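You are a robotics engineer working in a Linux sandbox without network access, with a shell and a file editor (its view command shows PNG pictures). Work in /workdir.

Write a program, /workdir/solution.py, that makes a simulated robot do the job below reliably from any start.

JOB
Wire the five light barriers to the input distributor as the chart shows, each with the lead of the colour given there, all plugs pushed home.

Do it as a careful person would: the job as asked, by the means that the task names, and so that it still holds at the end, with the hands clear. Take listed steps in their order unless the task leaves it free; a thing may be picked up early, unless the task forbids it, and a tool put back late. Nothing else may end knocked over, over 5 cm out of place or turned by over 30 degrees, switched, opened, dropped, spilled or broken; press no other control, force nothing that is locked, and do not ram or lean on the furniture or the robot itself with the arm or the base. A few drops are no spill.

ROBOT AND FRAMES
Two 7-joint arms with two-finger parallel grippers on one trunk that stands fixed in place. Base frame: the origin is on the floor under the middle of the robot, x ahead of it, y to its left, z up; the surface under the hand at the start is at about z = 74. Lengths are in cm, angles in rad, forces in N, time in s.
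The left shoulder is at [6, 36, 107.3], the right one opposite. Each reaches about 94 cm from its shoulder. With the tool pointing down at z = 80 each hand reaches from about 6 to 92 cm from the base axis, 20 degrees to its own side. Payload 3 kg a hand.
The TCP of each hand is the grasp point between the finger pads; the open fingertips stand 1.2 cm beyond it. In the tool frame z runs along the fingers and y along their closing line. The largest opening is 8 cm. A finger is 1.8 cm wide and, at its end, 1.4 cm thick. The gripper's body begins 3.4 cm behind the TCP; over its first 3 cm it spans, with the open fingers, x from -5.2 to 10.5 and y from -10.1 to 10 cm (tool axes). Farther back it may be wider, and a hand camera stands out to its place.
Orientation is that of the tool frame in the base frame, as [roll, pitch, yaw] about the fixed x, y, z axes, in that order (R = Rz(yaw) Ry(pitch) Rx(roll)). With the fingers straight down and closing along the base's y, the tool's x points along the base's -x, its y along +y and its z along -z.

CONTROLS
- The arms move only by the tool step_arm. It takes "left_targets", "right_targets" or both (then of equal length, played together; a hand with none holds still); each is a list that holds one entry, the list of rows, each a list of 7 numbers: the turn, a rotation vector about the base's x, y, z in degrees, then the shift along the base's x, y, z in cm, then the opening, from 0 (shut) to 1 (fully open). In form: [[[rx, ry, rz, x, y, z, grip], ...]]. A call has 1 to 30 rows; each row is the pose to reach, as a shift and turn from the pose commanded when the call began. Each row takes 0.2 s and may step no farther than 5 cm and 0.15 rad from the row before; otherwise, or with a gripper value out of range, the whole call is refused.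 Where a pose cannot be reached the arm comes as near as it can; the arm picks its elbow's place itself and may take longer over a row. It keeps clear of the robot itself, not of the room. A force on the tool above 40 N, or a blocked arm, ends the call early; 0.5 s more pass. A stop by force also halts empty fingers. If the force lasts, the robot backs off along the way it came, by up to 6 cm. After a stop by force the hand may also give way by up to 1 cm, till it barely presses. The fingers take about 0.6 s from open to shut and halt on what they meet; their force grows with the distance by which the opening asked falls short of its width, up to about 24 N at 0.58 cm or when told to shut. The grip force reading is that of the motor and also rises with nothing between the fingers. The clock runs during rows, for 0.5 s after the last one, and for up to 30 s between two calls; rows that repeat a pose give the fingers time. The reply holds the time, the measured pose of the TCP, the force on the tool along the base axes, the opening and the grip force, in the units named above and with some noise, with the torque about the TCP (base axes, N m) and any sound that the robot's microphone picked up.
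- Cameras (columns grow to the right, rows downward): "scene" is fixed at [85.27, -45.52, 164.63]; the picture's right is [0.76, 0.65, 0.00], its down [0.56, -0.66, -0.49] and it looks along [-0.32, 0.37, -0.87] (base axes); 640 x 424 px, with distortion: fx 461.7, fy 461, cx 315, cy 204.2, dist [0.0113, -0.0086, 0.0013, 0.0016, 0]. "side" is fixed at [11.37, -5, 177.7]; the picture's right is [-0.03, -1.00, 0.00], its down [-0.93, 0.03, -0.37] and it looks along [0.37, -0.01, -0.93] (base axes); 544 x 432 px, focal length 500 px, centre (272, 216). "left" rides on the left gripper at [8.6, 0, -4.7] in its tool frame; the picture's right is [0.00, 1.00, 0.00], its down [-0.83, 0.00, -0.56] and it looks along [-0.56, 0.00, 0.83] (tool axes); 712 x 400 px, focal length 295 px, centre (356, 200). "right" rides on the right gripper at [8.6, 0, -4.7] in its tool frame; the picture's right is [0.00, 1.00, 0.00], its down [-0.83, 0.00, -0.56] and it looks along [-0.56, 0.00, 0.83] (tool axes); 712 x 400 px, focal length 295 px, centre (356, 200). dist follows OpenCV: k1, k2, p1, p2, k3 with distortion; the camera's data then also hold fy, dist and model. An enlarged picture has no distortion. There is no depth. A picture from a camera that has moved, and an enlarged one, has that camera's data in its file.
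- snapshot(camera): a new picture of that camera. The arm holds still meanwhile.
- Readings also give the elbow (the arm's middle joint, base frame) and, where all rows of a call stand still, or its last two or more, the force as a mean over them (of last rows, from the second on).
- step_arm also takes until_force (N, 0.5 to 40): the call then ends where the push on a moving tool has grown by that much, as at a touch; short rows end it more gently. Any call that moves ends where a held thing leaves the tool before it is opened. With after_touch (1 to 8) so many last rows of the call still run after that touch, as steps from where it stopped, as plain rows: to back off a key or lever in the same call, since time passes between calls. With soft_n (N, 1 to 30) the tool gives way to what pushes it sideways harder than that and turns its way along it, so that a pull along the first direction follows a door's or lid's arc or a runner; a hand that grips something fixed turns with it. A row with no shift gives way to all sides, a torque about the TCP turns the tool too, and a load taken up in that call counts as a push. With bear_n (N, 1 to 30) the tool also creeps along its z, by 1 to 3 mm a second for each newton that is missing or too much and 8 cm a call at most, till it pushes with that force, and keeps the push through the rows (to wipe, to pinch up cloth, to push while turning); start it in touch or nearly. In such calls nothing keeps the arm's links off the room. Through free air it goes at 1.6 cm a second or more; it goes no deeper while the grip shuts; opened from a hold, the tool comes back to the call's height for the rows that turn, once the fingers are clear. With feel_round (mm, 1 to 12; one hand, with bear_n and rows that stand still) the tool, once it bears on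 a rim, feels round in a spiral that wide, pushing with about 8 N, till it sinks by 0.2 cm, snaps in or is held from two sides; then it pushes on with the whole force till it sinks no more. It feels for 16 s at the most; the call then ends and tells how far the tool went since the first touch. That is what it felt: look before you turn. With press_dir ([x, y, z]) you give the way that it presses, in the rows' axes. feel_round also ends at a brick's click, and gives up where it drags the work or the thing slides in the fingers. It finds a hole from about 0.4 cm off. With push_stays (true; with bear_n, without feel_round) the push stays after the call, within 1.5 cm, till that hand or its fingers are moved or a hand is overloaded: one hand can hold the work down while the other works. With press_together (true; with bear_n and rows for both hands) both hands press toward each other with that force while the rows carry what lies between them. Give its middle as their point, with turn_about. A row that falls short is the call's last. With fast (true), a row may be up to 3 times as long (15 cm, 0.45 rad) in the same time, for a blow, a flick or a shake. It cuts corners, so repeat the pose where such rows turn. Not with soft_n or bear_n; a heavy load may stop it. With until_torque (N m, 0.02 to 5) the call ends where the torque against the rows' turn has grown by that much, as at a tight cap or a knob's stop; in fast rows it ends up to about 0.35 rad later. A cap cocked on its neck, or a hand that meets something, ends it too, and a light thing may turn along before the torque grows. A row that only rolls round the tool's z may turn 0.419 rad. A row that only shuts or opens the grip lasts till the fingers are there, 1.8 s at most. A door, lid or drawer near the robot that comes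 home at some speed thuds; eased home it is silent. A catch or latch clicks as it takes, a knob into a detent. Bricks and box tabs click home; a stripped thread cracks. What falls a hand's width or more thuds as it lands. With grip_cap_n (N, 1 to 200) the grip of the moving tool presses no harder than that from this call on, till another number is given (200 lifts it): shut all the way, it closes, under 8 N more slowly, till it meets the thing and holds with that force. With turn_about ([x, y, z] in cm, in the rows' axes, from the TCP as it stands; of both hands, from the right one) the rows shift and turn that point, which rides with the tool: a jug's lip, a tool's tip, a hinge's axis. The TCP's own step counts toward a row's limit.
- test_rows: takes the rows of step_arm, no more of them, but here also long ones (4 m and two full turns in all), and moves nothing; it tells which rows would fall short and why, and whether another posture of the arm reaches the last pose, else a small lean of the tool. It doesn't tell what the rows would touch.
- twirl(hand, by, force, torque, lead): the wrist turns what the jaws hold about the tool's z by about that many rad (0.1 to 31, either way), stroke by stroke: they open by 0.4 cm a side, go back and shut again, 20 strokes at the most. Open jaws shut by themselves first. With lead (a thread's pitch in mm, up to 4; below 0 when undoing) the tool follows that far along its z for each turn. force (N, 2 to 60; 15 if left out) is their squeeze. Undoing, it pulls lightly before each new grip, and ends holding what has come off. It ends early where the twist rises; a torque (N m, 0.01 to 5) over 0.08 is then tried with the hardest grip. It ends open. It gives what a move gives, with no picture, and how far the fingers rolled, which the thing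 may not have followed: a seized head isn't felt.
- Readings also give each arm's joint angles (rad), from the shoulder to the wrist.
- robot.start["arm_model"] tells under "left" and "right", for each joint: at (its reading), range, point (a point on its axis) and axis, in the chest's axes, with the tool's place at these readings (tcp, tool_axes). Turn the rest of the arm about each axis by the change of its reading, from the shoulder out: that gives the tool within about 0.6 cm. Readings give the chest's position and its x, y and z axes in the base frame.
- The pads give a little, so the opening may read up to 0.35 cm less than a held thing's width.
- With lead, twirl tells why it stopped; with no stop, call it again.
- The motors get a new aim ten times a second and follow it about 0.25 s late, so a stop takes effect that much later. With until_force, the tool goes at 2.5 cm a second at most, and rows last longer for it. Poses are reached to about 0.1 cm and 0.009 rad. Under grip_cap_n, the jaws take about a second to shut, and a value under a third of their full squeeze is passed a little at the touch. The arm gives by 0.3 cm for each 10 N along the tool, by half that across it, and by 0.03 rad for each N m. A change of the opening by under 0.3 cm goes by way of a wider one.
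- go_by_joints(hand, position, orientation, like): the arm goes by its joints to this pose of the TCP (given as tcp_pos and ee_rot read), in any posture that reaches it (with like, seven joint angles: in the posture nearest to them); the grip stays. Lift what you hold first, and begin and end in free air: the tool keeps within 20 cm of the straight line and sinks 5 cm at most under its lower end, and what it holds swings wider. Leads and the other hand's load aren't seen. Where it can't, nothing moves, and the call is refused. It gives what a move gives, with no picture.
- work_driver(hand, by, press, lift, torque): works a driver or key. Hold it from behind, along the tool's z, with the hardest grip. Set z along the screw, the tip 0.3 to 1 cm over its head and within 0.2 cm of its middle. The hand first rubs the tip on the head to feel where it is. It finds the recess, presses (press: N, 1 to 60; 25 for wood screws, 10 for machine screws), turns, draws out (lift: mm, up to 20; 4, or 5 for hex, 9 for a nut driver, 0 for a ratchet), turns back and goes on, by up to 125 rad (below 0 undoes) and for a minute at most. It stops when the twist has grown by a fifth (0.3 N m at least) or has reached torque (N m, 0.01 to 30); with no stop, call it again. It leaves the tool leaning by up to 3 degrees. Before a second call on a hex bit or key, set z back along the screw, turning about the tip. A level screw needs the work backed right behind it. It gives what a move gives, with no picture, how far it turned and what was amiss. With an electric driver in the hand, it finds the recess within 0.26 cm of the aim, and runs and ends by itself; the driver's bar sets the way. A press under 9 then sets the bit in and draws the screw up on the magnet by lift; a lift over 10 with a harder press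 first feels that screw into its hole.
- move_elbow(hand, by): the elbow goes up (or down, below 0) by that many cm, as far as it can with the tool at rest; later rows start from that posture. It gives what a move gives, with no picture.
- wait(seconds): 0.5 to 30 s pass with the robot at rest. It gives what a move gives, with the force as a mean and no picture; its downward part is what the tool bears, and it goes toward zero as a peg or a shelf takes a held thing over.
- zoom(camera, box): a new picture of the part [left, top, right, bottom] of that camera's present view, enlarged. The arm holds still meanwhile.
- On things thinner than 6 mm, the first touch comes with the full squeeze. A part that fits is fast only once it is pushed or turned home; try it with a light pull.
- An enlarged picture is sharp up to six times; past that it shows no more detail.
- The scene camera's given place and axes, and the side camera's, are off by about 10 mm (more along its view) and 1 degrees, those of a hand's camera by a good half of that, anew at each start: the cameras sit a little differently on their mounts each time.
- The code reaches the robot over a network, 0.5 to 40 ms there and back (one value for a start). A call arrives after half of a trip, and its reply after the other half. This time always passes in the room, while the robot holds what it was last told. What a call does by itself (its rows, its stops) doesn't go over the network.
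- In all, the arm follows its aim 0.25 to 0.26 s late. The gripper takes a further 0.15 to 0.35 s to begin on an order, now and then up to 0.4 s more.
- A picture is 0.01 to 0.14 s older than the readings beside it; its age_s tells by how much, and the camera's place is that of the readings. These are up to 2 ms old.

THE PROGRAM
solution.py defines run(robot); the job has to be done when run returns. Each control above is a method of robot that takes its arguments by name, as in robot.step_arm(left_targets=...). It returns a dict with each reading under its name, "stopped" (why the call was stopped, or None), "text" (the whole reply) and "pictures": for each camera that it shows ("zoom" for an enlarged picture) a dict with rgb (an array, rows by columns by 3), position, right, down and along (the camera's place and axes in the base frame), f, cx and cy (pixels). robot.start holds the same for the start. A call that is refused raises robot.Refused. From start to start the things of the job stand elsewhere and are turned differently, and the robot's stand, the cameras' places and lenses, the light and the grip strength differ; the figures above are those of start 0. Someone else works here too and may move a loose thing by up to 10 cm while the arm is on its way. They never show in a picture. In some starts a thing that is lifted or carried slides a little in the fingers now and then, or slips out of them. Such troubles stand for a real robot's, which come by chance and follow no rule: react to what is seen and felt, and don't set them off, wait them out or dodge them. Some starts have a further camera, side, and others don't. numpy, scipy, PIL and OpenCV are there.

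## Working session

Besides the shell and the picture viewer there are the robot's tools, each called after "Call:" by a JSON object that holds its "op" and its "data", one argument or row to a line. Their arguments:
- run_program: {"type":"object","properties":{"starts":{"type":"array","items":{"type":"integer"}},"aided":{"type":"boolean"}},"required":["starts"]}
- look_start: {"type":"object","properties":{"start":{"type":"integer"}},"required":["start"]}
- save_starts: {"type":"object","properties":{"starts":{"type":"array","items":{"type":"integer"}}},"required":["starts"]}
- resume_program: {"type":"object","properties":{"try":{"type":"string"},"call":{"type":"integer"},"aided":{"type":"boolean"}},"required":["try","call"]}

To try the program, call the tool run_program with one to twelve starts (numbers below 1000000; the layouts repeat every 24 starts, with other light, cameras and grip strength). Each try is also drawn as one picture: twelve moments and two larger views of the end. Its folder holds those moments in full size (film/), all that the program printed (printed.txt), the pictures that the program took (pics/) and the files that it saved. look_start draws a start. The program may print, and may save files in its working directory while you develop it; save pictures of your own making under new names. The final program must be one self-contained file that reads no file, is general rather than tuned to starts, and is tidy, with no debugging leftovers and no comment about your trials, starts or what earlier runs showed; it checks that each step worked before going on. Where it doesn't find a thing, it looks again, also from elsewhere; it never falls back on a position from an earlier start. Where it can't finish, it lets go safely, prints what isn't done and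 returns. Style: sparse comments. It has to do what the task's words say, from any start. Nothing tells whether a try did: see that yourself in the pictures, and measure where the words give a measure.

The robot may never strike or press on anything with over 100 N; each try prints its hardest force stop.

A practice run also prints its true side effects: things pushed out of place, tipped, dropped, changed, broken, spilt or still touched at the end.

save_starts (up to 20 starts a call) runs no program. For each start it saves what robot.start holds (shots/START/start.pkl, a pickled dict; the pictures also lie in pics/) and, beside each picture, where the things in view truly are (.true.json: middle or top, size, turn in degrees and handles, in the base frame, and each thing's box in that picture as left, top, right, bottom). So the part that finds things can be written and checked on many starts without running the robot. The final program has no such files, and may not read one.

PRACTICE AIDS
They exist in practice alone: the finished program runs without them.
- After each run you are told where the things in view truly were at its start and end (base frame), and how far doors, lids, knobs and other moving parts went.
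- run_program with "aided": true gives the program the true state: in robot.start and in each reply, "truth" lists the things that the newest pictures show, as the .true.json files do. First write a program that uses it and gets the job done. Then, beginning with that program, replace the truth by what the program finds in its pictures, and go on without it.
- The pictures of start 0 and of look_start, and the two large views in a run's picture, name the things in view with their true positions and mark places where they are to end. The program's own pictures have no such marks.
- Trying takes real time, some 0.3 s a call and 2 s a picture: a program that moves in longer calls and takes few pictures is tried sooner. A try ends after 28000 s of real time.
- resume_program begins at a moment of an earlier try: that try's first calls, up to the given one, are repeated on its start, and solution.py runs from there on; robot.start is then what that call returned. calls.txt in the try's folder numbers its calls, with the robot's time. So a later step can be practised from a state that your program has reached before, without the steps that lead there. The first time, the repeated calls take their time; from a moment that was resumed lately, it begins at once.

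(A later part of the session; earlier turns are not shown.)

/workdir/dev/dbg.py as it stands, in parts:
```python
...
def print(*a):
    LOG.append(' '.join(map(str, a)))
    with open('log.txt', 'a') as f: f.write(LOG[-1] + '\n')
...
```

```bash
cd /workdir; cp -r src /tmp/src_v9; cat dev/build.sh; dev/build.sh; cp solution.py /tmp/solution_final_v9.py; wc -l solution.py; python3 -c "import ast;ast.parse(open('solution.py').read())"; grep -n "open(\|pickle\|truth\|dbg\|debug" solution.py; sed -n 80,150p src/g_grasps.py
```

```text
#!/bin/bash
cd /workdir; cat src/[a-y]_*.py > dev/core.py
if [ -n "$1" ]; then cat dev/core.py "$@" > solution.py; else cat dev/core.py src/z_run.py > solution.py; fi
python3 -m py_compile solution.py && rm -rf __pycache__
1779 solution.py
    swept = layout.bench.index(points + lengthwise[:, None] + across[..., None] * heading(angles[:, 0] + 90))
    foreign = layout.foreign[colour][swept]
    beside = (layout.any_cable[swept] if radius == PLUG_RADIUS else foreign).max(axis=(0, 1))
    on_top = foreign[:, 11:14].min(axis=1).max(axis=0)
    costs = (arm_strain(hand, places, angles)[0] + 2.3 * slant + 0.04 * np.abs(pitch) + 0.06 * np.abs(roll)
             + 1.5 * beyond(0.6, body) + np.where(fingers < 0.46, 5, 0.5) * beyond(beside, 0.2)
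             + TANGLE_COST * (layout.aloft[swept].max(axis=(0, 1)) > 0.35))
    for pose in layout.spoilt:
        unlike = np.hypot(flat_distance(places, pose.place), 0.02 * wrap(2 * (angles[:, 0] - pose.angles[0])))
        costs += 2 * beyond(1, unlike / (1.0 if radius == PLUG_RADIUS else 3.0))
    own_side = SIDE[hand] * layout.bench.local(points)[:, 1] > -OVERREACH
    alone = (on_top < 0.4) & (heights[swept][1:-1, 6:-6].max(axis=(0, 1)) == 0)
    return np.where(own_side & alone & (body > 0.2) & (fingers > 0.02), costs, np.inf), openings


def seating_pitches(hand, socket):
    """The pitches at which the hand reaches the socket."""
    return [pitch for pitch in SEATING_PITCHES
            if arm_strain(hand, socket.middle, np.array([socket.yaw, pitch, 0]))[0] < np.inf]


def plug_grasp(layout, hand, plug, socket=None):
    """The hand's best grasp of the plug, fit for seating it if a socket is given; None if there is none."""
    if socket:
        options = combinations((3.0, 3.35, 3.7, 4.1), (0, -10, 10, -20, 20, -32, 32), seating_pitches(hand, socket)[:4],
                               (0, -4, 4, -8, 8), (0.68, 0.82, 0.96))
    else:
        options = combinations((1.1, 1.9, 2.7, 3.5, 4.3), (0, -20, 20, -40, 40, 180, 160, -160, 140, -140),
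                               (0, -12, 12, 24), (0, -6, 6), (0.68, 0.82, 0.96))
    if plug in layout.unseen or not len(options):
        return None
    along, skew, depth, heights = options[:, :1], options[:, 1], options[:, 4], layout.heights(plug)
    costs, openings = grasp_costs(layout, heights, hand, plug.colour, plug.at(along), plug.yaw, options[:, 1:],
                                  PLUG_RADIUS)
    costs += 0.7 * np.abs(along[:, 0] - 3.7) + 0.5 * (np.abs(skew) > 90) + 3.5 * (depth - 0.68)
    # Shutting, the fingers square the plug, which mustn't swing its ends into a neighbour.
    ends = plug.at(along) + np.array([along, along - PLUG_LENGTH]) * heading(plug.yaw + wrap(2 * skew) / 2)
    costs += 3 * (skew % 180 > 0) * cv2.dilate(heights, np.ones((9, 9)))[layout.bench.index(ends)].any(axis=0)
    stations = np.arange(0.1, 4.4, 0.1)
    crossed = stations[layout.foreign[plug.colour][layout.bench.index(plug.at(stations[:, None]))] > 0.5]
    costs += TANGLE_COST * (along[:, 0] > min(crossed, default=np.inf))
    best = costs.argmin()
    return Grasp(hand, plug, *options[best], openings[best], costs[best]) if costs[best] < np.inf else None


def seated_grasp(hand, plug):
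    """The grasp of a plug that stands in a socket."""
    return Grasp(hand, plug, 3.7, 0, next(iter(seating_pitches(hand, plug)), SEATING_PITCHES[-1]), 0, 0.6, 2.4)


def cable_grasp(layout, hand, plug):
    """The hand's best grasp of the plug's cable, and the cable's length up to it."""
    course = ndimage.uniform_filter1d(layout.course_from(plug), 5, axis=0, mode='nearest') + CABLE_RADIUS * UP
    lengths = np.concatenate([[0], np.cumsum(np.linalg.norm(np.diff(course, axis=0), axis=1))])
    seen = ndimage.minimum_filter1d(layout.cables[plug.colour][layout.bench.index(course)], 9) > 0.3
    spare = 14 if layout.other_end(plug) in layout.seated else 3
    usable = (lengths > 3) & (lengths < min(lengths[-1] - 2, CABLE_LENGTH - spare))
    spots = np.nonzero(seen & usable & (layout.bench.local(course)[:, 0] > 1.6 - BENCH_DEPTH))[0][::6]
    if not len(spots):
        return None
    options = combinations(spots, (0, -25, 25, -50, 50, 180, 155, -155, 130, -130), [0], [0], [1.03])
    spots = options[:, 0].astype(int)
    yaws = yaw_of(course[np.maximum(spots - 5, 0)] - course[np.minimum(spots + 5, len(course) - 1)])
    costs, openings = grasp_costs(layout, layout.heights(None), hand, plug.colour, course[spots], yaws,
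                                  options[:, 1:], CABLE_RADIUS + 0.2)
    costs += 0.06 * np.abs(lengths[spots] - 12)
    best = costs.argmin()
    if costs[best] == np.inf:
        return None
    piece = Plug(plug.colour, course[spots[best]], heading(yaws[best]))
    return Grasp(hand, piece, 0, *options[best, 1:], openings[best], costs[best], on_cable=True), lengths[spots[best]]
```

Call:
{"op": "run_program", "data": {
  "starts": [112,113,114,115,116,117,118,119,120,121,122,123]
}}

```text
start 112: the program ran to its end; ended at 743 s after 455 calls; force stops 0; side effects: none; picture: runs/033_start112/film.png
truly, at the start (base frame, cm): yellow lead middle [57.8, 2.8, 74.3]; yellow plug middle [55.4, 30.3, 74.7], turned 5.0 degrees; yellow plug middle [59.9, -24.8, 74.7], turned -175.0 degrees; green lead middle [66.3, 2.6, 74.4]; green plug middle [63.5, 29.9, 74.7], turned -4.0 degrees; green plug middle [72.6, -24.2, 74.7], turned -170.0 degrees; blue lead middle [49.7, 1.0, 74.3]; blue plug middle [50.6, 28.6, 74.7], turned -2.0 degrees; blue plug middle [48.5, -26.6, 74.7], turned 178.0 degrees; red lead middle [66.9, -12.1, 74.4]; red plug middle [61.5, 15.0, 74.7], turned 6.0 degrees; red plug middle [74.4, -38.7, 74.7], turned -166.0 degrees; black lead middle [66.4, -6.2, 74.3]; black plug middle [69.7, 21.1, 74.7], turned 177.0 degrees; black plug middle [65.9, -33.5, 74.7], turned 2.0 degrees
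truly, at the end (base frame, cm): yellow lead middle [61.5, 1.4, 75.8]; yellow plug middle [73.6, 19.0, 78.2], turned -89.0 degrees; yellow plug middle [73.6, -14.2, 78.2], turned -91.0 degrees; green lead middle [62.4, -4.3, 75.9]; green plug middle [73.6, 14.0, 78.2], turned 88.0 degrees; green plug middle [73.6, -22.6, 78.2], turned 89.0 degrees; blue lead middle [59.3, -0.6, 75.8]; blue plug middle [73.6, 9.0, 78.2], turned -87.0 degrees; blue plug middle [73.6, -10.0, 78.2], turned -91.0 degrees; red lead middle [61.2, -12.3, 75.5]; red plug middle [73.6, 4.0, 78.2], turned -90.0 degrees; red plug middle [73.6, -26.8, 78.2], turned -88.0 degrees; black lead middle [61.1, -6.5, 75.7]; black plug middle [73.6, -1.0, 78.2], turned 129.0 degrees; black plug middle [73.6, -18.4, 78.2], turned 90.0 degrees
Trying again: the fingers did not close on the lead.
All ten plugs are home.

start 113: the program ran to its end; ended at 779 s after 432 calls; force stops 0; side effects: none; picture: runs/033_start113/film.png
truly, at the start (base frame, cm): yellow lead middle [59.6, 5.6, 74.4]; yellow plug middle [62.3, 33.1, 74.7], turned -6.0 degrees; yellow plug middle [57.0, -21.8, 74.7], turned -178.0 degrees; green lead middle [64.9, 5.1, 74.5]; green plug middle [67.6, 31.9, 74.7], turned 0.0 degrees; green plug middle [52.5, -18.8, 74.7], turned 142.0 degrees; blue lead middle [51.0, 11.0, 74.3]; blue plug middle [52.2, 38.6, 74.7], turned -3.0 degrees; blue plug middle [49.5, -16.6, 74.7], turned 177.0 degrees; red lead middle [65.9, -5.9, 74.3]; red plug middle [62.9, 21.6, 74.7], turned 6.0 degrees; red plug middle [68.6, -33.4, 74.7], turned -177.0 degrees; black lead middle [59.5, -8.1, 74.4]; black plug middle [56.3, 19.3, 74.7], turned 0.0 degrees; black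 plug middle [60.8, -35.6, 74.7], turned 180.0 degrees
truly, at the end (base frame, cm): yellow lead middle [61.4, 7.1, 76.0]; yellow plug middle [73.6, 24.0, 78.2], turned -98.0 degrees; yellow plug middle [73.6, -9.2, 78.2], turned -89.0 degrees; green lead middle [62.6, 0.2, 76.1]; green plug middle [73.6, 19.0, 78.2], turned -90.0 degrees; green plug middle [73.6, -17.6, 78.2], turned -90.0 degrees; blue lead middle [60.4, 0.6, 76.1]; blue plug middle [73.7, 14.0, 78.2], turned 85.0 degrees; blue plug middle [73.6, -5.0, 78.2], turned -86.0 degrees; red lead middle [61.0, -6.0, 75.8]; red plug middle [73.6, 9.0, 78.2], turned -91.0 degrees; red plug middle [73.6, -21.8, 78.2], turned -90.0 degrees; black lead middle [60.6, -5.1, 75.8]; black plug middle [73.6, 4.0, 78.2], turned -94.0 degrees; black plug middle [73.6, -13.4, 78.2], turned -89.0 degrees
All ten plugs are home.

start 114: the program ran to its end; ended at 639 s after 362 calls; force stops 0; side effects: none; picture: runs/033_start114/film.png
truly, at the start (base frame, cm): yellow lead middle [59.1, 5.0, 74.3]; yellow plug middle [58.7, 32.6, 74.7], turned 0.0 degrees; yellow plug middle [59.4, -22.6, 74.7], turned -178.0 degrees; green lead middle [70.6, 2.5, 74.3]; green plug middle [70.5, 30.1, 74.7], turned 0.0 degrees; green plug middle [70.3, -25.2, 74.7], turned 180.0 degrees; blue lead middle [52.3, 5.5, 74.3]; blue plug middle [54.9, 33.0, 74.7], turned -5.0 degrees; blue plug middle [49.3, -22.0, 74.7], turned 174.0 degrees; red lead middle [65.0, 2.6, 74.3]; red plug middle [64.2, 30.2, 74.7], turned 1.0 degrees; red plug middle [65.5, -25.1, 74.7], turned -179.0 degrees; black lead middle [56.4, -5.7, 74.4]; black plug middle [52.1, 21.6, 74.7], turned 11.0 degrees; black plug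 middle [59.7, -33.2, 74.7], turned -171.0 degrees
truly, at the end (base frame, cm): yellow lead middle [62.1, 5.6, 75.8]; yellow plug middle [73.6, 24.0, 78.2], turned -86.0 degrees; yellow plug middle [73.6, -9.2, 78.2], turned -105.0 degrees; green lead middle [62.4, 0.4, 75.9]; green plug middle [73.6, 19.0, 78.2], turned -85.0 degrees; green plug middle [73.6, -17.6, 78.2], turned -92.0 degrees; blue lead middle [59.4, 2.8, 75.9]; blue plug middle [73.7, 14.0, 78.2], turned -89.0 degrees; blue plug middle [73.6, -5.0, 78.2], turned -92.0 degrees; red lead middle [63.2, -3.0, 75.6]; red plug middle [73.6, 9.0, 78.2], turned 84.0 degrees; red plug middle [73.6, -21.8, 78.2], turned -90.0 degrees; black lead middle [59.2, -5.5, 75.9]; black plug middle [73.6, 4.0, 78.2], turned -86.0 degrees; black plug middle [73.6, -13.4, 78.3], turned -73.0 degrees
All ten plugs are home.

start 115: the program ran to its end; ended at 795 s after 461 calls; force stops 0; side effects: none; picture: runs/033_start115/film.png
truly, at the start (base frame, cm): yellow lead middle [62.7, -15.3, 74.4]; yellow plug middle [64.0, 12.0, 74.7], turned -18.0 degrees; yellow plug middle [61.9, -42.9, 74.7], turned 170.0 degrees; green lead middle [76.4, -7.2, 74.3]; green plug middle [74.3, 20.4, 74.7], turned 4.0 degrees; green plug middle [78.2, -34.8, 74.7], turned -176.0 degrees; blue lead middle [60.1, 0.7, 74.3]; blue plug middle [61.5, 28.2, 74.7], turned 0.0 degrees; blue plug middle [54.4, -26.2, 74.7], turned 159.0 degrees; red lead middle [63.0, -17.2, 74.3]; red plug middle [67.1, 10.1, 74.7], turned -2.0 degrees; red plug middle [55.9, -43.9, 74.7], turned 163.0 degrees; black lead middle [57.2, -7.4, 74.3]; black plug middle [56.7, 20.1, 74.7], turned 1.0 degrees; black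 plug middle [61.9, -33.6, 74.9], turned -179.0 degrees
truly, at the end (base frame, cm): yellow lead middle [66.8, 0.6, 76.2]; yellow plug middle [78.6, 19.0, 78.2], turned 90.0 degrees; yellow plug middle [78.6, -14.2, 78.2], turned 90.0 degrees; green lead middle [67.6, -4.6, 75.7]; green plug middle [78.6, 14.0, 78.2], turned -93.0 degrees; green plug middle [78.6, -22.6, 78.2], turned -91.0 degrees; blue lead middle [67.0, -3.4, 75.7]; blue plug middle [78.6, 9.0, 78.2], turned -90.0 degrees; blue plug middle [78.6, -10.0, 78.2], turned -90.0 degrees; red lead middle [66.4, -9.9, 76.1]; red plug middle [78.6, 4.0, 78.2], turned 90.0 degrees; red plug middle [78.6, -26.8, 78.2], turned 90.0 degrees; black lead middle [66.6, -6.0, 76.0]; black plug middle [78.6, -1.0, 78.2], turned 90.0 degrees; black plug middle [78.6, -18.4, 78.2], turned 91.0 degrees
Trying again: the fingers did not close on the lead.
All ten plugs are home.

start 116: the program ran to its end; ended at 740 s after 412 calls; force stops 0; side effects: none; picture: runs/033_start116/film.png
truly, at the start (base frame, cm): yellow lead middle [61.6, 8.3, 74.4]; yellow plug middle [59.3, 35.3, 74.7], turned 1.0 degrees; yellow plug middle [73.0, -15.1, 75.1], turned -137.0 degrees; green lead middle [69.2, 7.3, 74.4]; green plug middle [66.3, 34.4, 74.7], turned 6.0 degrees; green plug middle [70.9, -20.0, 74.7], turned -167.0 degrees; blue lead middle [49.6, 1.0, 74.3]; blue plug middle [49.2, 28.7, 74.7], turned 1.0 degrees; blue plug middle [49.7, -26.6, 74.7], turned -179.0 degrees; red lead middle [69.9, -4.4, 74.3]; red plug middle [63.4, 22.4, 74.7], turned 6.0 degrees; red plug middle [76.0, -31.4, 74.7], turned -170.0 degrees; black lead middle [58.6, -5.7, 74.3]; black plug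 middle [55.5, 21.8, 74.7], turned 7.0 degrees; black plug middle [62.3, -33.1, 74.7], turned -174.0 degrees
truly, at the end (base frame, cm): yellow lead middle [62.1, 7.0, 75.8]; yellow plug middle [73.7, 24.0, 78.2], turned -90.0 degrees; yellow plug middle [73.6, -9.2, 78.2], turned -91.0 degrees; green lead middle [62.5, 0.8, 75.7]; green plug middle [73.7, 19.0, 78.2], turned -90.0 degrees; green plug middle [73.6, -17.6, 78.2], turned 90.0 degrees; blue lead middle [60.5, 0.9, 75.8]; blue plug middle [73.6, 14.0, 78.2], turned -90.0 degrees; blue plug middle [73.6, -5.0, 78.2], turned -92.0 degrees; red lead middle [61.6, -5.7, 75.8]; red plug middle [73.6, 9.0, 78.2], turned 90.0 degrees; red plug middle [73.6, -21.8, 78.2], turned 89.0 degrees; black lead middle [59.5, -4.9, 75.9]; black plug middle [73.6, 4.0, 78.2], turned -89.0 degrees; black plug middle [73.6, -13.4, 78.2], turned -90.0 degrees
All ten plugs are home.

start 117: the program ran to its end; ended at 848 s after 495 calls; force stops 0; side effects: none; picture: runs/033_start117/film.png
truly, at the start (base frame, cm): yellow lead middle [55.0, 6.6, 74.3]; yellow plug middle [56.6, 34.2, 74.7], turned -4.0 degrees; yellow plug middle [53.1, -21.0, 74.7], turned 176.0 degrees; green lead middle [64.7, 4.0, 74.4]; green plug middle [65.9, 31.5, 74.7], turned -1.0 degrees; green plug middle [63.1, -23.5, 74.7], turned 177.0 degrees; blue lead middle [46.4, 11.3, 74.3]; blue plug middle [48.5, 38.8, 74.7], turned -5.0 degrees; blue plug middle [43.8, -16.3, 74.7], turned 175.0 degrees; red lead middle [65.1, -6.8, 74.3]; red plug middle [64.5, 20.7, 74.7], turned 1.0 degrees; red plug middle [64.5, -34.5, 74.7], turned 179.0 degrees; black lead middle [49.1, -7.6, 74.3]; black plug middle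 [45.8, 19.9, 74.7], turned 7.0 degrees; black plug middle [51.3, -35.2, 74.7], turned -176.0 degrees
truly, at the end (base frame, cm): yellow lead middle [56.5, 6.8, 75.9]; yellow plug middle [68.7, 24.0, 78.2], turned -90.0 degrees; yellow plug middle [68.6, -9.2, 78.2], turned -90.0 degrees; green lead middle [57.5, 0.4, 75.9]; green plug middle [68.7, 19.0, 78.2], turned -89.0 degrees; green plug middle [68.6, -17.6, 78.2], turned -91.0 degrees; blue lead middle [55.0, 1.8, 76.1]; blue plug middle [68.7, 14.0, 78.2], turned -89.0 degrees; blue plug middle [68.6, -5.0, 78.2], turned -90.0 degrees; red lead middle [56.2, -7.0, 75.6]; red plug middle [68.6, 9.0, 78.2], turned -88.0 degrees; red plug middle [68.6, -21.8, 78.2], turned -94.0 degrees; black lead middle [54.6, -5.1, 76.1]; black plug middle [68.7, 4.0, 78.2], turned -90.0 degrees; black plug middle [68.6, -13.4, 78.2], turned -90.0 degrees
Trying again: stopped in row 5 (left hand): the force on the tool changed by as much as was asked; the commanded pose now lies on the row's line, as far along as the tool got.
All ten plugs are home.

start 118: the program ran to its end; ended at 721 s after 407 calls; force stops 0; side effects: none; picture: runs/033_start118/film.png
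truly, at the start (base frame, cm): yellow lead middle [58.9, -9.5, 74.3]; yellow plug middle [57.5, 18.1, 74.7], turned 3.0 degrees; yellow plug middle [60.0, -37.1, 74.7], turned -177.0 degrees; green lead middle [70.1, 5.5, 74.3]; green plug middle [73.5, 32.9, 74.7], turned -8.0 degrees; green plug middle [67.4, -22.0, 74.7], turned 179.0 degrees; blue lead middle [52.3, -10.0, 74.3]; blue plug middle [49.3, 17.5, 74.7], turned 4.0 degrees; blue plug middle [55.1, -37.6, 74.7], turned -172.0 degrees; red lead middle [64.8, -8.4, 74.3]; red plug middle [62.9, 19.2, 74.7], turned 4.0 degrees; red plug middle [66.4, -36.0, 74.7], turned -177.0 degrees; black lead middle [55.0, 1.2, 74.3]; black plug middle [55.2, 28.7, 74.7], turned 0.0 degrees; black plug middle [55.2, -26.3, 74.7], turned -173.0 degrees
truly, at the end (base frame, cm): yellow lead middle [62.8, 4.4, 76.2]; yellow plug middle [73.7, 24.0, 78.2], turned -89.0 degrees; yellow plug middle [73.6, -9.2, 78.2], turned -91.0 degrees; green lead middle [62.6, 0.3, 75.7]; green plug middle [73.7, 19.0, 78.2], turned -90.0 degrees; green plug middle [73.6, -17.6, 78.2], turned 121.0 degrees; blue lead middle [59.4, 3.1, 76.0]; blue plug middle [73.6, 14.0, 78.2], turned -90.0 degrees; blue plug middle [73.6, -5.0, 78.2], turned -90.0 degrees; red lead middle [61.4, -5.1, 75.8]; red plug middle [73.6, 9.0, 78.2], turned -89.0 degrees; red plug middle [73.6, -21.8, 78.2], turned -91.0 degrees; black lead middle [59.5, -2.1, 75.9]; black plug middle [73.6, 4.0, 78.2], turned -89.0 degrees; black plug middle [73.6, -13.4, 78.2], turned -91.0 degrees
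All ten plugs are home.

start 119: the program ran to its end; ended at 708 s after 408 calls; force stops 0; side effects: none; picture: runs/033_start119/film.png
truly, at the start (base frame, cm): yellow lead middle [58.8, -2.8, 74.3]; yellow plug middle [58.9, 24.8, 74.7], turned -1.0 degrees; yellow plug middle [58.3, -30.5, 74.7], turned 179.0 degrees; green lead middle [70.9, -6.4, 74.3]; green plug middle [72.2, 21.0, 74.7], turned -16.0 degrees; green plug middle [71.0, -34.0, 74.7], turned -177.0 degrees; blue lead middle [48.4, 2.5, 74.3]; blue plug middle [48.0, 30.2, 74.7], turned 0.0 degrees; blue plug middle [48.5, -25.1, 74.7], turned -180.0 degrees; red lead middle [70.2, 8.2, 74.4]; red plug middle [74.3, 34.6, 74.7], turned -178.0 degrees; red plug middle [73.3, -17.0, 74.7], turned 31.0 degrees; black lead middle [54.6, 2.1, 74.3]; black plug middle [55.1, 29.7, 74.7], turned -1.0 degrees; black plug middle [53.7, -25.6, 74.7], turned 179.0 degrees
truly, at the end (base frame, cm): yellow lead middle [62.6, 4.9, 75.9]; yellow plug middle [73.7, 24.0, 78.2], turned -90.0 degrees; yellow plug middle [73.6, -9.2, 78.2], turned -92.0 degrees; green lead middle [62.7, -0.3, 76.0]; green plug middle [73.7, 19.0, 78.2], turned -88.0 degrees; green plug middle [73.6, -17.6, 78.2], turned -92.0 degrees; blue lead middle [59.5, 3.4, 75.5]; blue plug middle [73.7, 14.0, 78.2], turned -89.0 degrees; blue plug middle [73.6, -5.0, 78.2], turned -93.0 degrees; red lead middle [63.5, -2.6, 75.6]; red plug middle [73.6, 9.0, 78.2], turned 74.0 degrees; red plug middle [73.6, -21.8, 78.2], turned 91.0 degrees; black lead middle [60.2, -1.1, 75.9]; black plug middle [73.6, 4.0, 78.2], turned -88.0 degrees; black plug middle [73.6, -13.4, 78.2], turned -92.0 degrees
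All ten plugs are home.

start 120: the program ran to its end; ended at 774 s after 466 calls; force stops 0; side effects: none; picture: runs/033_start120/film.png
truly, at the start (base frame, cm): yellow lead middle [49.6, -2.3, 74.4]; yellow plug middle [49.5, 24.9, 74.7], turned 3.0 degrees; yellow plug middle [48.2, -29.6, 74.7], turned -178.0 degrees; green lead middle [60.8, -14.4, 74.3]; green plug middle [59.2, 13.2, 74.7], turned -3.0 degrees; green plug middle [63.3, -41.9, 74.7], turned -178.0 degrees; blue lead middle [40.1, -14.9, 74.3]; blue plug middle [39.7, 12.7, 74.7], turned 0.0 degrees; blue plug middle [40.2, -42.6, 74.7], turned -180.0 degrees; red lead middle [62.6, 4.7, 74.3]; red plug middle [62.8, 32.4, 74.7], turned 179.0 degrees; red plug middle [62.5, -22.9, 74.7], turned -3.0 degrees; black lead middle [50.2, -8.5, 74.3]; black plug middle [45.5, 18.7, 74.7], turned 9.0 degrees; black plug middle [53.8, -35.8, 74.7], turned -171.0 degrees; wiring chart middle [86.1, -2.7, 87.3], turned -91.0 degrees
truly, at the end (base frame, cm): yellow lead middle [51.6, 1.5, 75.9]; yellow plug middle [63.7, 19.0, 78.2], turned -90.0 degrees; yellow plug middle [63.6, -14.2, 78.2], turned -91.0 degrees; green lead middle [52.1, -4.3, 76.4]; green plug middle [63.6, 14.0, 78.2], turned -96.0 degrees; green plug middle [63.6, -22.6, 78.2], turned -92.0 degrees; blue lead middle [51.1, -4.1, 76.3]; blue plug middle [63.6, 9.0, 78.2], turned -86.0 degrees; blue plug middle [63.6, -10.0, 78.2], turned -91.0 degrees; red lead middle [51.1, -11.3, 75.7]; red plug middle [63.6, 4.0, 78.2], turned -89.0 degrees; red plug middle [63.6, -26.8, 78.2], turned -90.0 degrees; black lead middle [51.0, -8.9, 75.9]; black plug middle [63.6, -1.0, 78.2], turned -90.0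 degrees; black plug middle [63.6, -18.4, 78.2], turned -90.0 degrees
All ten plugs are home.

start 121: the program ran to its end; ended at 631 s after 370 calls; force stops 0; side effects: none; picture: runs/033_start121/film.png
truly, at the start (base frame, cm): yellow lead middle [67.9, -13.0, 74.4]; yellow plug middle [62.3, 14.0, 74.7], turned 6.0 degrees; yellow plug middle [73.4, -40.1, 74.7], turned -169.0 degrees; green lead middle [72.7, 2.6, 74.3]; green plug middle [73.0, 30.3, 74.7], turned -1.0 degrees; green plug middle [72.1, -25.0, 74.7], turned 179.0 degrees; blue lead middle [54.0, -10.4, 74.3]; blue plug middle [53.8, 17.2, 74.7], turned 0.0 degrees; blue plug middle [53.8, -38.1, 74.7], turned -180.0 degrees; red lead middle [67.9, -14.9, 74.3]; red plug middle [68.8, 12.3, 74.7], turned 7.0 degrees; red plug middle [66.7, -42.2, 74.7], turned 179.0 degrees; black lead middle [59.5, -4.1, 74.3]; black plug middle [57.8, 23.5, 74.7], turned 3.0 degrees; black plug middle [60.9, -31.7, 74.7], turned -177.0 degrees
truly, at the end (base frame, cm): yellow lead middle [68.3, -0.8, 76.3]; yellow plug middle [78.7, 19.0, 78.2], turned -90.0 degrees; yellow plug middle [78.6, -14.2, 78.2], turned 86.0 degrees; green lead middle [68.0, -4.9, 75.3]; green plug middle [78.6, 14.0, 78.2], turned -90.0 degrees; green plug middle [78.6, -22.6, 78.2], turned 92.0 degrees; blue lead middle [65.8, -2.9, 75.7]; blue plug middle [78.6, 9.0, 78.2], turned -90.0 degrees; blue plug middle [78.6, -10.0, 78.2], turned -90.0 degrees; red lead middle [68.5, -7.6, 75.7]; red plug middle [78.6, 4.0, 78.2], turned -91.0 degrees; red plug middle [78.6, -26.8, 78.2], turned 90.0 degrees; black lead middle [64.7, -6.7, 76.0]; black plug middle [78.6, -1.0, 78.2], turned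 -90.0 degrees; black plug middle [78.6, -18.4, 78.2], turned -91.0 degrees
All ten plugs are home.

start 122: the program ran to its end; ended at 710 s after 414 calls; force stops 0; side effects: none; picture: runs/033_start122/film.png
truly, at the start (base frame, cm): yellow lead middle [57.7, 8.1, 74.3]; yellow plug middle [58.4, 35.6, 74.7], turned 0.0 degrees; yellow plug middle [58.0, -19.5, 74.7], turned -179.0 degrees; green lead middle [69.9, 6.5, 74.3]; green plug middle [69.6, 34.2, 74.7], turned 0.0 degrees; green plug middle [69.8, -21.1, 74.7], turned -180.0 degrees; blue lead middle [50.4, -9.8, 74.3]; blue plug middle [48.6, 17.8, 74.7], turned 3.0 degrees; blue plug middle [51.9, -37.4, 74.7], turned -177.0 degrees; red lead middle [61.3, -13.0, 74.3]; red plug middle [62.1, 14.2, 74.7], turned 3.0 degrees; red plug middle [59.4, -40.3, 74.7], turned -179.0 degrees; black lead middle [59.5, -0.5, 74.5]; black plug middle [53.3, 26.2, 74.7], turned 2.0 degrees; black plug middle [64.9, -27.2, 74.7], turned 176.0 degrees
truly, at the end (base frame, cm): yellow lead middle [61.8, 6.3, 76.2]; yellow plug middle [73.6, 24.0, 78.2], turned -94.0 degrees; yellow plug middle [73.6, -9.2, 78.2], turned -87.0 degrees; green lead middle [62.4, 0.3, 76.0]; green plug middle [73.7, 19.0, 78.2], turned -90.0 degrees; green plug middle [73.6, -17.6, 78.2], turned -89.0 degrees; blue lead middle [59.5, 2.2, 76.1]; blue plug middle [73.6, 14.0, 78.2], turned 94.0 degrees; blue plug middle [73.6, -5.0, 78.2], turned 90.0 degrees; red lead middle [62.5, -3.2, 75.8]; red plug middle [73.7, 9.0, 78.2], turned -90.0 degrees; red plug middle [73.6, -21.8, 78.1], turned -90.0 degrees; black lead middle [59.3, -4.6, 75.8]; black plug middle [73.6, 4.0, 78.2], turned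 -88.0 degrees; black plug middle [73.6, -13.4, 78.2], turned -91.0 degrees
Trying again: the fingers did not close on the lead.
All ten plugs are home.

start 123: the program ran to its end; ended at 603 s after 333 calls; force stops 0; side effects: none; picture: runs/033_start123/film.png
truly, at the start (base frame, cm): yellow lead middle [59.3, 0.9, 74.3]; yellow plug middle [59.4, 28.5, 74.7], turned -1.0 degrees; yellow plug middle [58.7, -26.8, 74.7], turned 179.0 degrees; green lead middle [70.4, -8.6, 74.4]; green plug middle [64.1, 18.2, 74.7], turned 12.0 degrees; green plug middle [70.5, -35.6, 74.7], turned 164.0 degrees; blue lead middle [54.2, -10.8, 74.4]; blue plug middle [51.5, 16.4, 74.7], turned 5.0 degrees; blue plug middle [54.8, -38.3, 74.7], turned -177.0 degrees; red lead middle [67.4, 1.1, 74.3]; red plug middle [70.0, 26.8, 74.7], turned 19.0 degrees; red plug middle [60.3, -24.9, 74.7], turned 175.0 degrees; black lead middle [53.1, -1.3, 74.3]; black plug middle [52.4, 26.3, 74.7], turned 6.0 degrees; black plug middle [53.2, -29.0, 74.7], turned -179.0 degrees
truly, at the end (base frame, cm): yellow lead middle [62.1, 5.4, 75.9]; yellow plug middle [73.7, 24.0, 78.2], turned -90.0 degrees; yellow plug middle [73.6, -9.2, 78.2], turned 93.0 degrees; green lead middle [63.0, 0.5, 75.7]; green plug middle [73.7, 19.0, 78.2], turned -90.0 degrees; green plug middle [73.6, -17.6, 78.2], turned -92.0 degrees; blue lead middle [59.4, 2.7, 75.8]; blue plug middle [73.7, 14.0, 78.2], turned -89.0 degrees; blue plug middle [73.6, -5.0, 78.2], turned -93.0 degrees; red lead middle [63.5, -2.6, 76.1]; red plug middle [73.7, 9.0, 78.2], turned -90.0 degrees; red plug middle [73.6, -21.8, 78.2], turned 89.0 degrees; black lead middle [60.1, -1.2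, 75.9]; black plug middle [73.6, 4.0, 78.2], turned -90.0 degrees; black plug middle [73.6, -13.4, 78.2], turned -93.0 degrees
All ten plugs are home.
```

```bash
cd /workdir; ls runs/033_start112 runs/033_start112/film; ls runs/033_start112/pics | tail -20; tail -5 runs/033_start112/calls.txt | cut -c1-300; cat dev/pics.py
```

```text
runs/033_start112:
calls.txt
film
film.png
pics
printed.txt
solution.py

runs/033_start112/film:
00_0s.png
01_37s.png
02_58s.png
03_98s.png
04_123s.png
05_176s.png
06_225s.png
07_311s.png
08_392s.png
09_541s.png
10_640s.png
11_743s.png
454_left.json
454_left.png
457_left.json
457_left.png
475_left.json
475_left.png
476_right.json
476_right.png
479_right.json
479_right.png
482_right.json
482_right.png
502_left.json
502_left.png
503_right.json
503_right.png
504_zoom.json
504_zoom.png
505_zoom.json
505_zoom.png
451 739.7 s snapshot
452 739.8 s snapshot
453 739.8 s zoom
454 740.0 s zoom
455 742.6 s step_arm
import sys; sys.path.insert(0,'/workdir/dev')
from u import *
# usage: pics.py run cols scale n1 n2 ...   (n = picture index among the calls.txt snapshots with call number >= n)
def pic_for_call(run,call):
    calls=[l.split() for l in open(run+'/calls.txt')]
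    shots=[int(c[0]) for c in calls if c[-1] in('snapshot','zoom')]
    files=sorted([f for f in glob.glob(run+'/pics/*.png') if not os.path.basename(f).startswith('000')],key=lambda f:int(os.path.basename(f).split('_')[0]))
    assert len(files)==len(shots),(len(files),len(shots))
    k=next(i for i,s in enumerate(shots) if s>=call)
    return files[k],shots[k]
if __name__=='__main__':
    run='/workdir/runs/'+sys.argv[1]; cols=int(sys.argv[2]); sc=float(sys.argv[3]); ims=[]
    for n in sys.argv[4:]:
        f,c=pic_for_call(run,int(n)); im=cv2.resize(cv2.imread(f)[::-1,::-1],None,fx=sc,fy=sc,interpolation=cv2.INTER_AREA if sc<1 else cv2.INTER_CUBIC)
        cv2.putText(im,'#%d %s'%(c,os.path.basename(f)[:-4].split('_')[1]),(5,22),0,0.7,(255,0,255),2); ims.append(im)
    while len(ims)%cols: ims.append(ims[0]*0)
    cv2.imwrite('/workdir/view/m.png',np.vstack([np.hstack(ims[i:i+cols]) for i in range(0,len(ims),cols)]))
```

View /workdir/runs/033_start112/film.png

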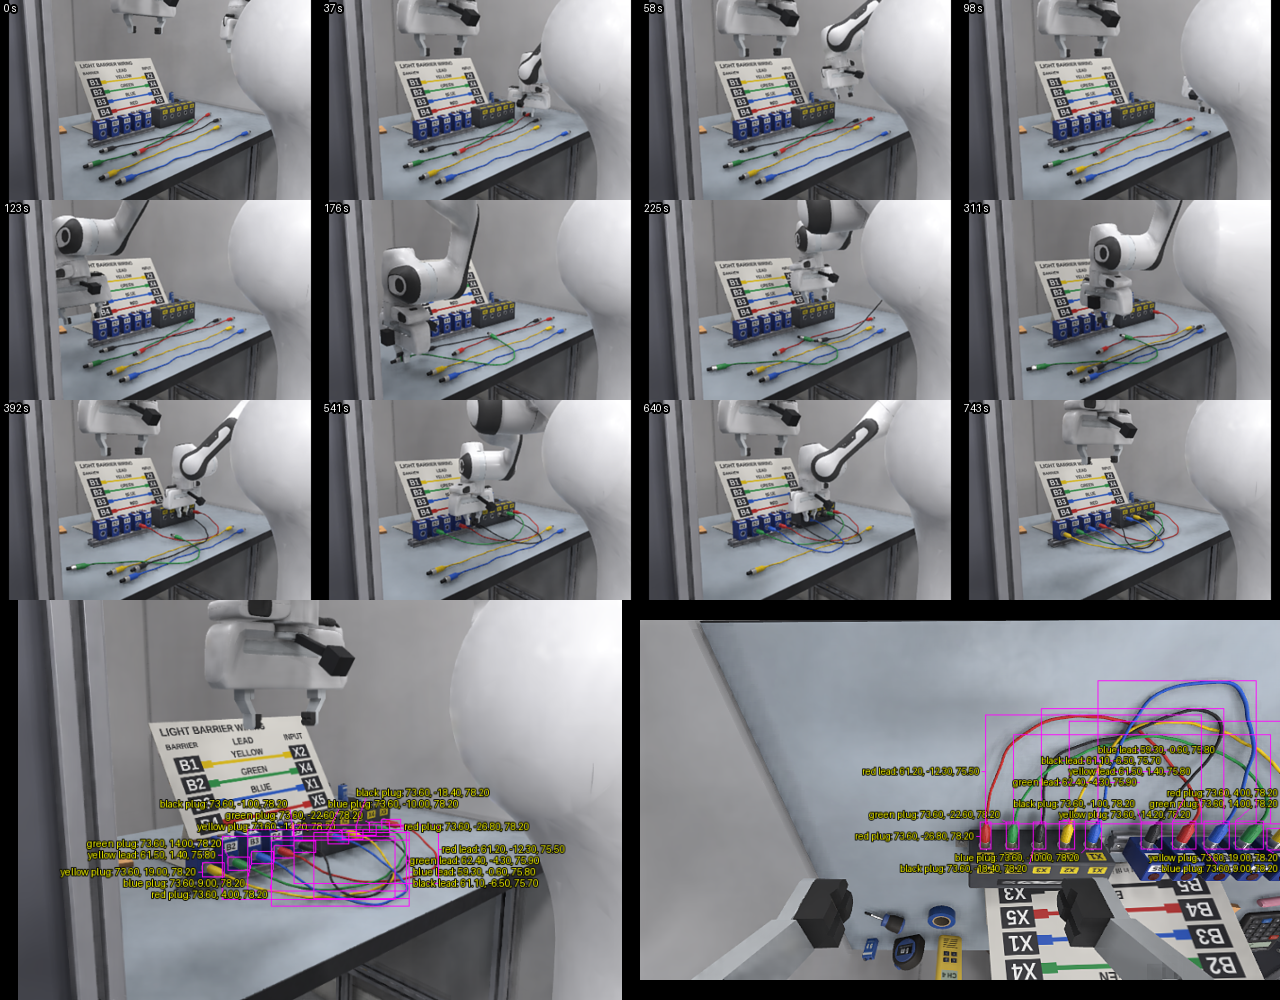

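```bash
cd /workdir; cat > /tmp/fin.py <<'E'
import cv2,glob,os,numpy as np,sys
rows=[]
for s in range(int(sys.argv[2]),int(sys.argv[3])):
    fs=sorted(glob.glob(f'runs/{sys.argv[1]}_start{s}/pics/*_zoom.png'),key=lambda f:int(os.path.basename(f).split('_')[0]))[-2:]
    ims=[cv2.imread(f)[::-1,::-1] for f in fs]
    print(s,[ (os.path.basename(f),i.shape) for f,i in zip(fs,ims)])
    ims=[cv2.resize(i,(760,int(760*i.shape[0]/i.shape[1])),interpolation=cv2.INTER_AREA) for i in ims]
    h=max(i.shape[0] for i in ims)
    ims=[np.pad(i,((0,h-i.shape[0]),(0,4),(0,0))) for i in ims]
    r=np.hstack(ims).copy(); cv2.putText(r,str(s),(5,22),0,0.7,(255,0,255),2); rows.append(r)
cv2.imwrite(sys.argv[4],np.vstack(rows))
E
python3 /tmp/fin.py 033 112 118 view/f1.png; python3 /tmp/fin.py 033 118 124 view/f2.png
```

```text
112 [('504_zoom.png', (400, 712, 3)), ('505_zoom.png', (400, 712, 3))]
113 [('482_zoom.png', (400, 712, 3)), ('483_zoom.png', (400, 712, 3))]
114 [('406_zoom.png', (400, 712, 3)), ('407_zoom.png', (400, 712, 3))]
115 [('511_zoom.png', (400, 712, 3)), ('512_zoom.png', (400, 712, 3))]
116 [('461_zoom.png', (400, 712, 3)), ('462_zoom.png', (400, 712, 3))]
117 [('545_zoom.png', (400, 712, 3)), ('546_zoom.png', (400, 712, 3))]
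118 [('455_zoom.png', (400, 712, 3)), ('456_zoom.png', (400, 712, 3))]
119 [('456_zoom.png', (400, 712, 3)), ('457_zoom.png', (400, 712, 3))]
120 [('515_zoom.png', (400, 712, 3)), ('516_zoom.png', (400, 712, 3))]
121 [('414_zoom.png', (400, 712, 3)), ('415_zoom.png', (400, 712, 3))]
122 [('460_zoom.png', (400, 712, 3)), ('461_zoom.png', (400, 712, 3))]
123 [('377_zoom.png', (400, 712, 3)), ('378_zoom.png', (400, 712, 3))]
```

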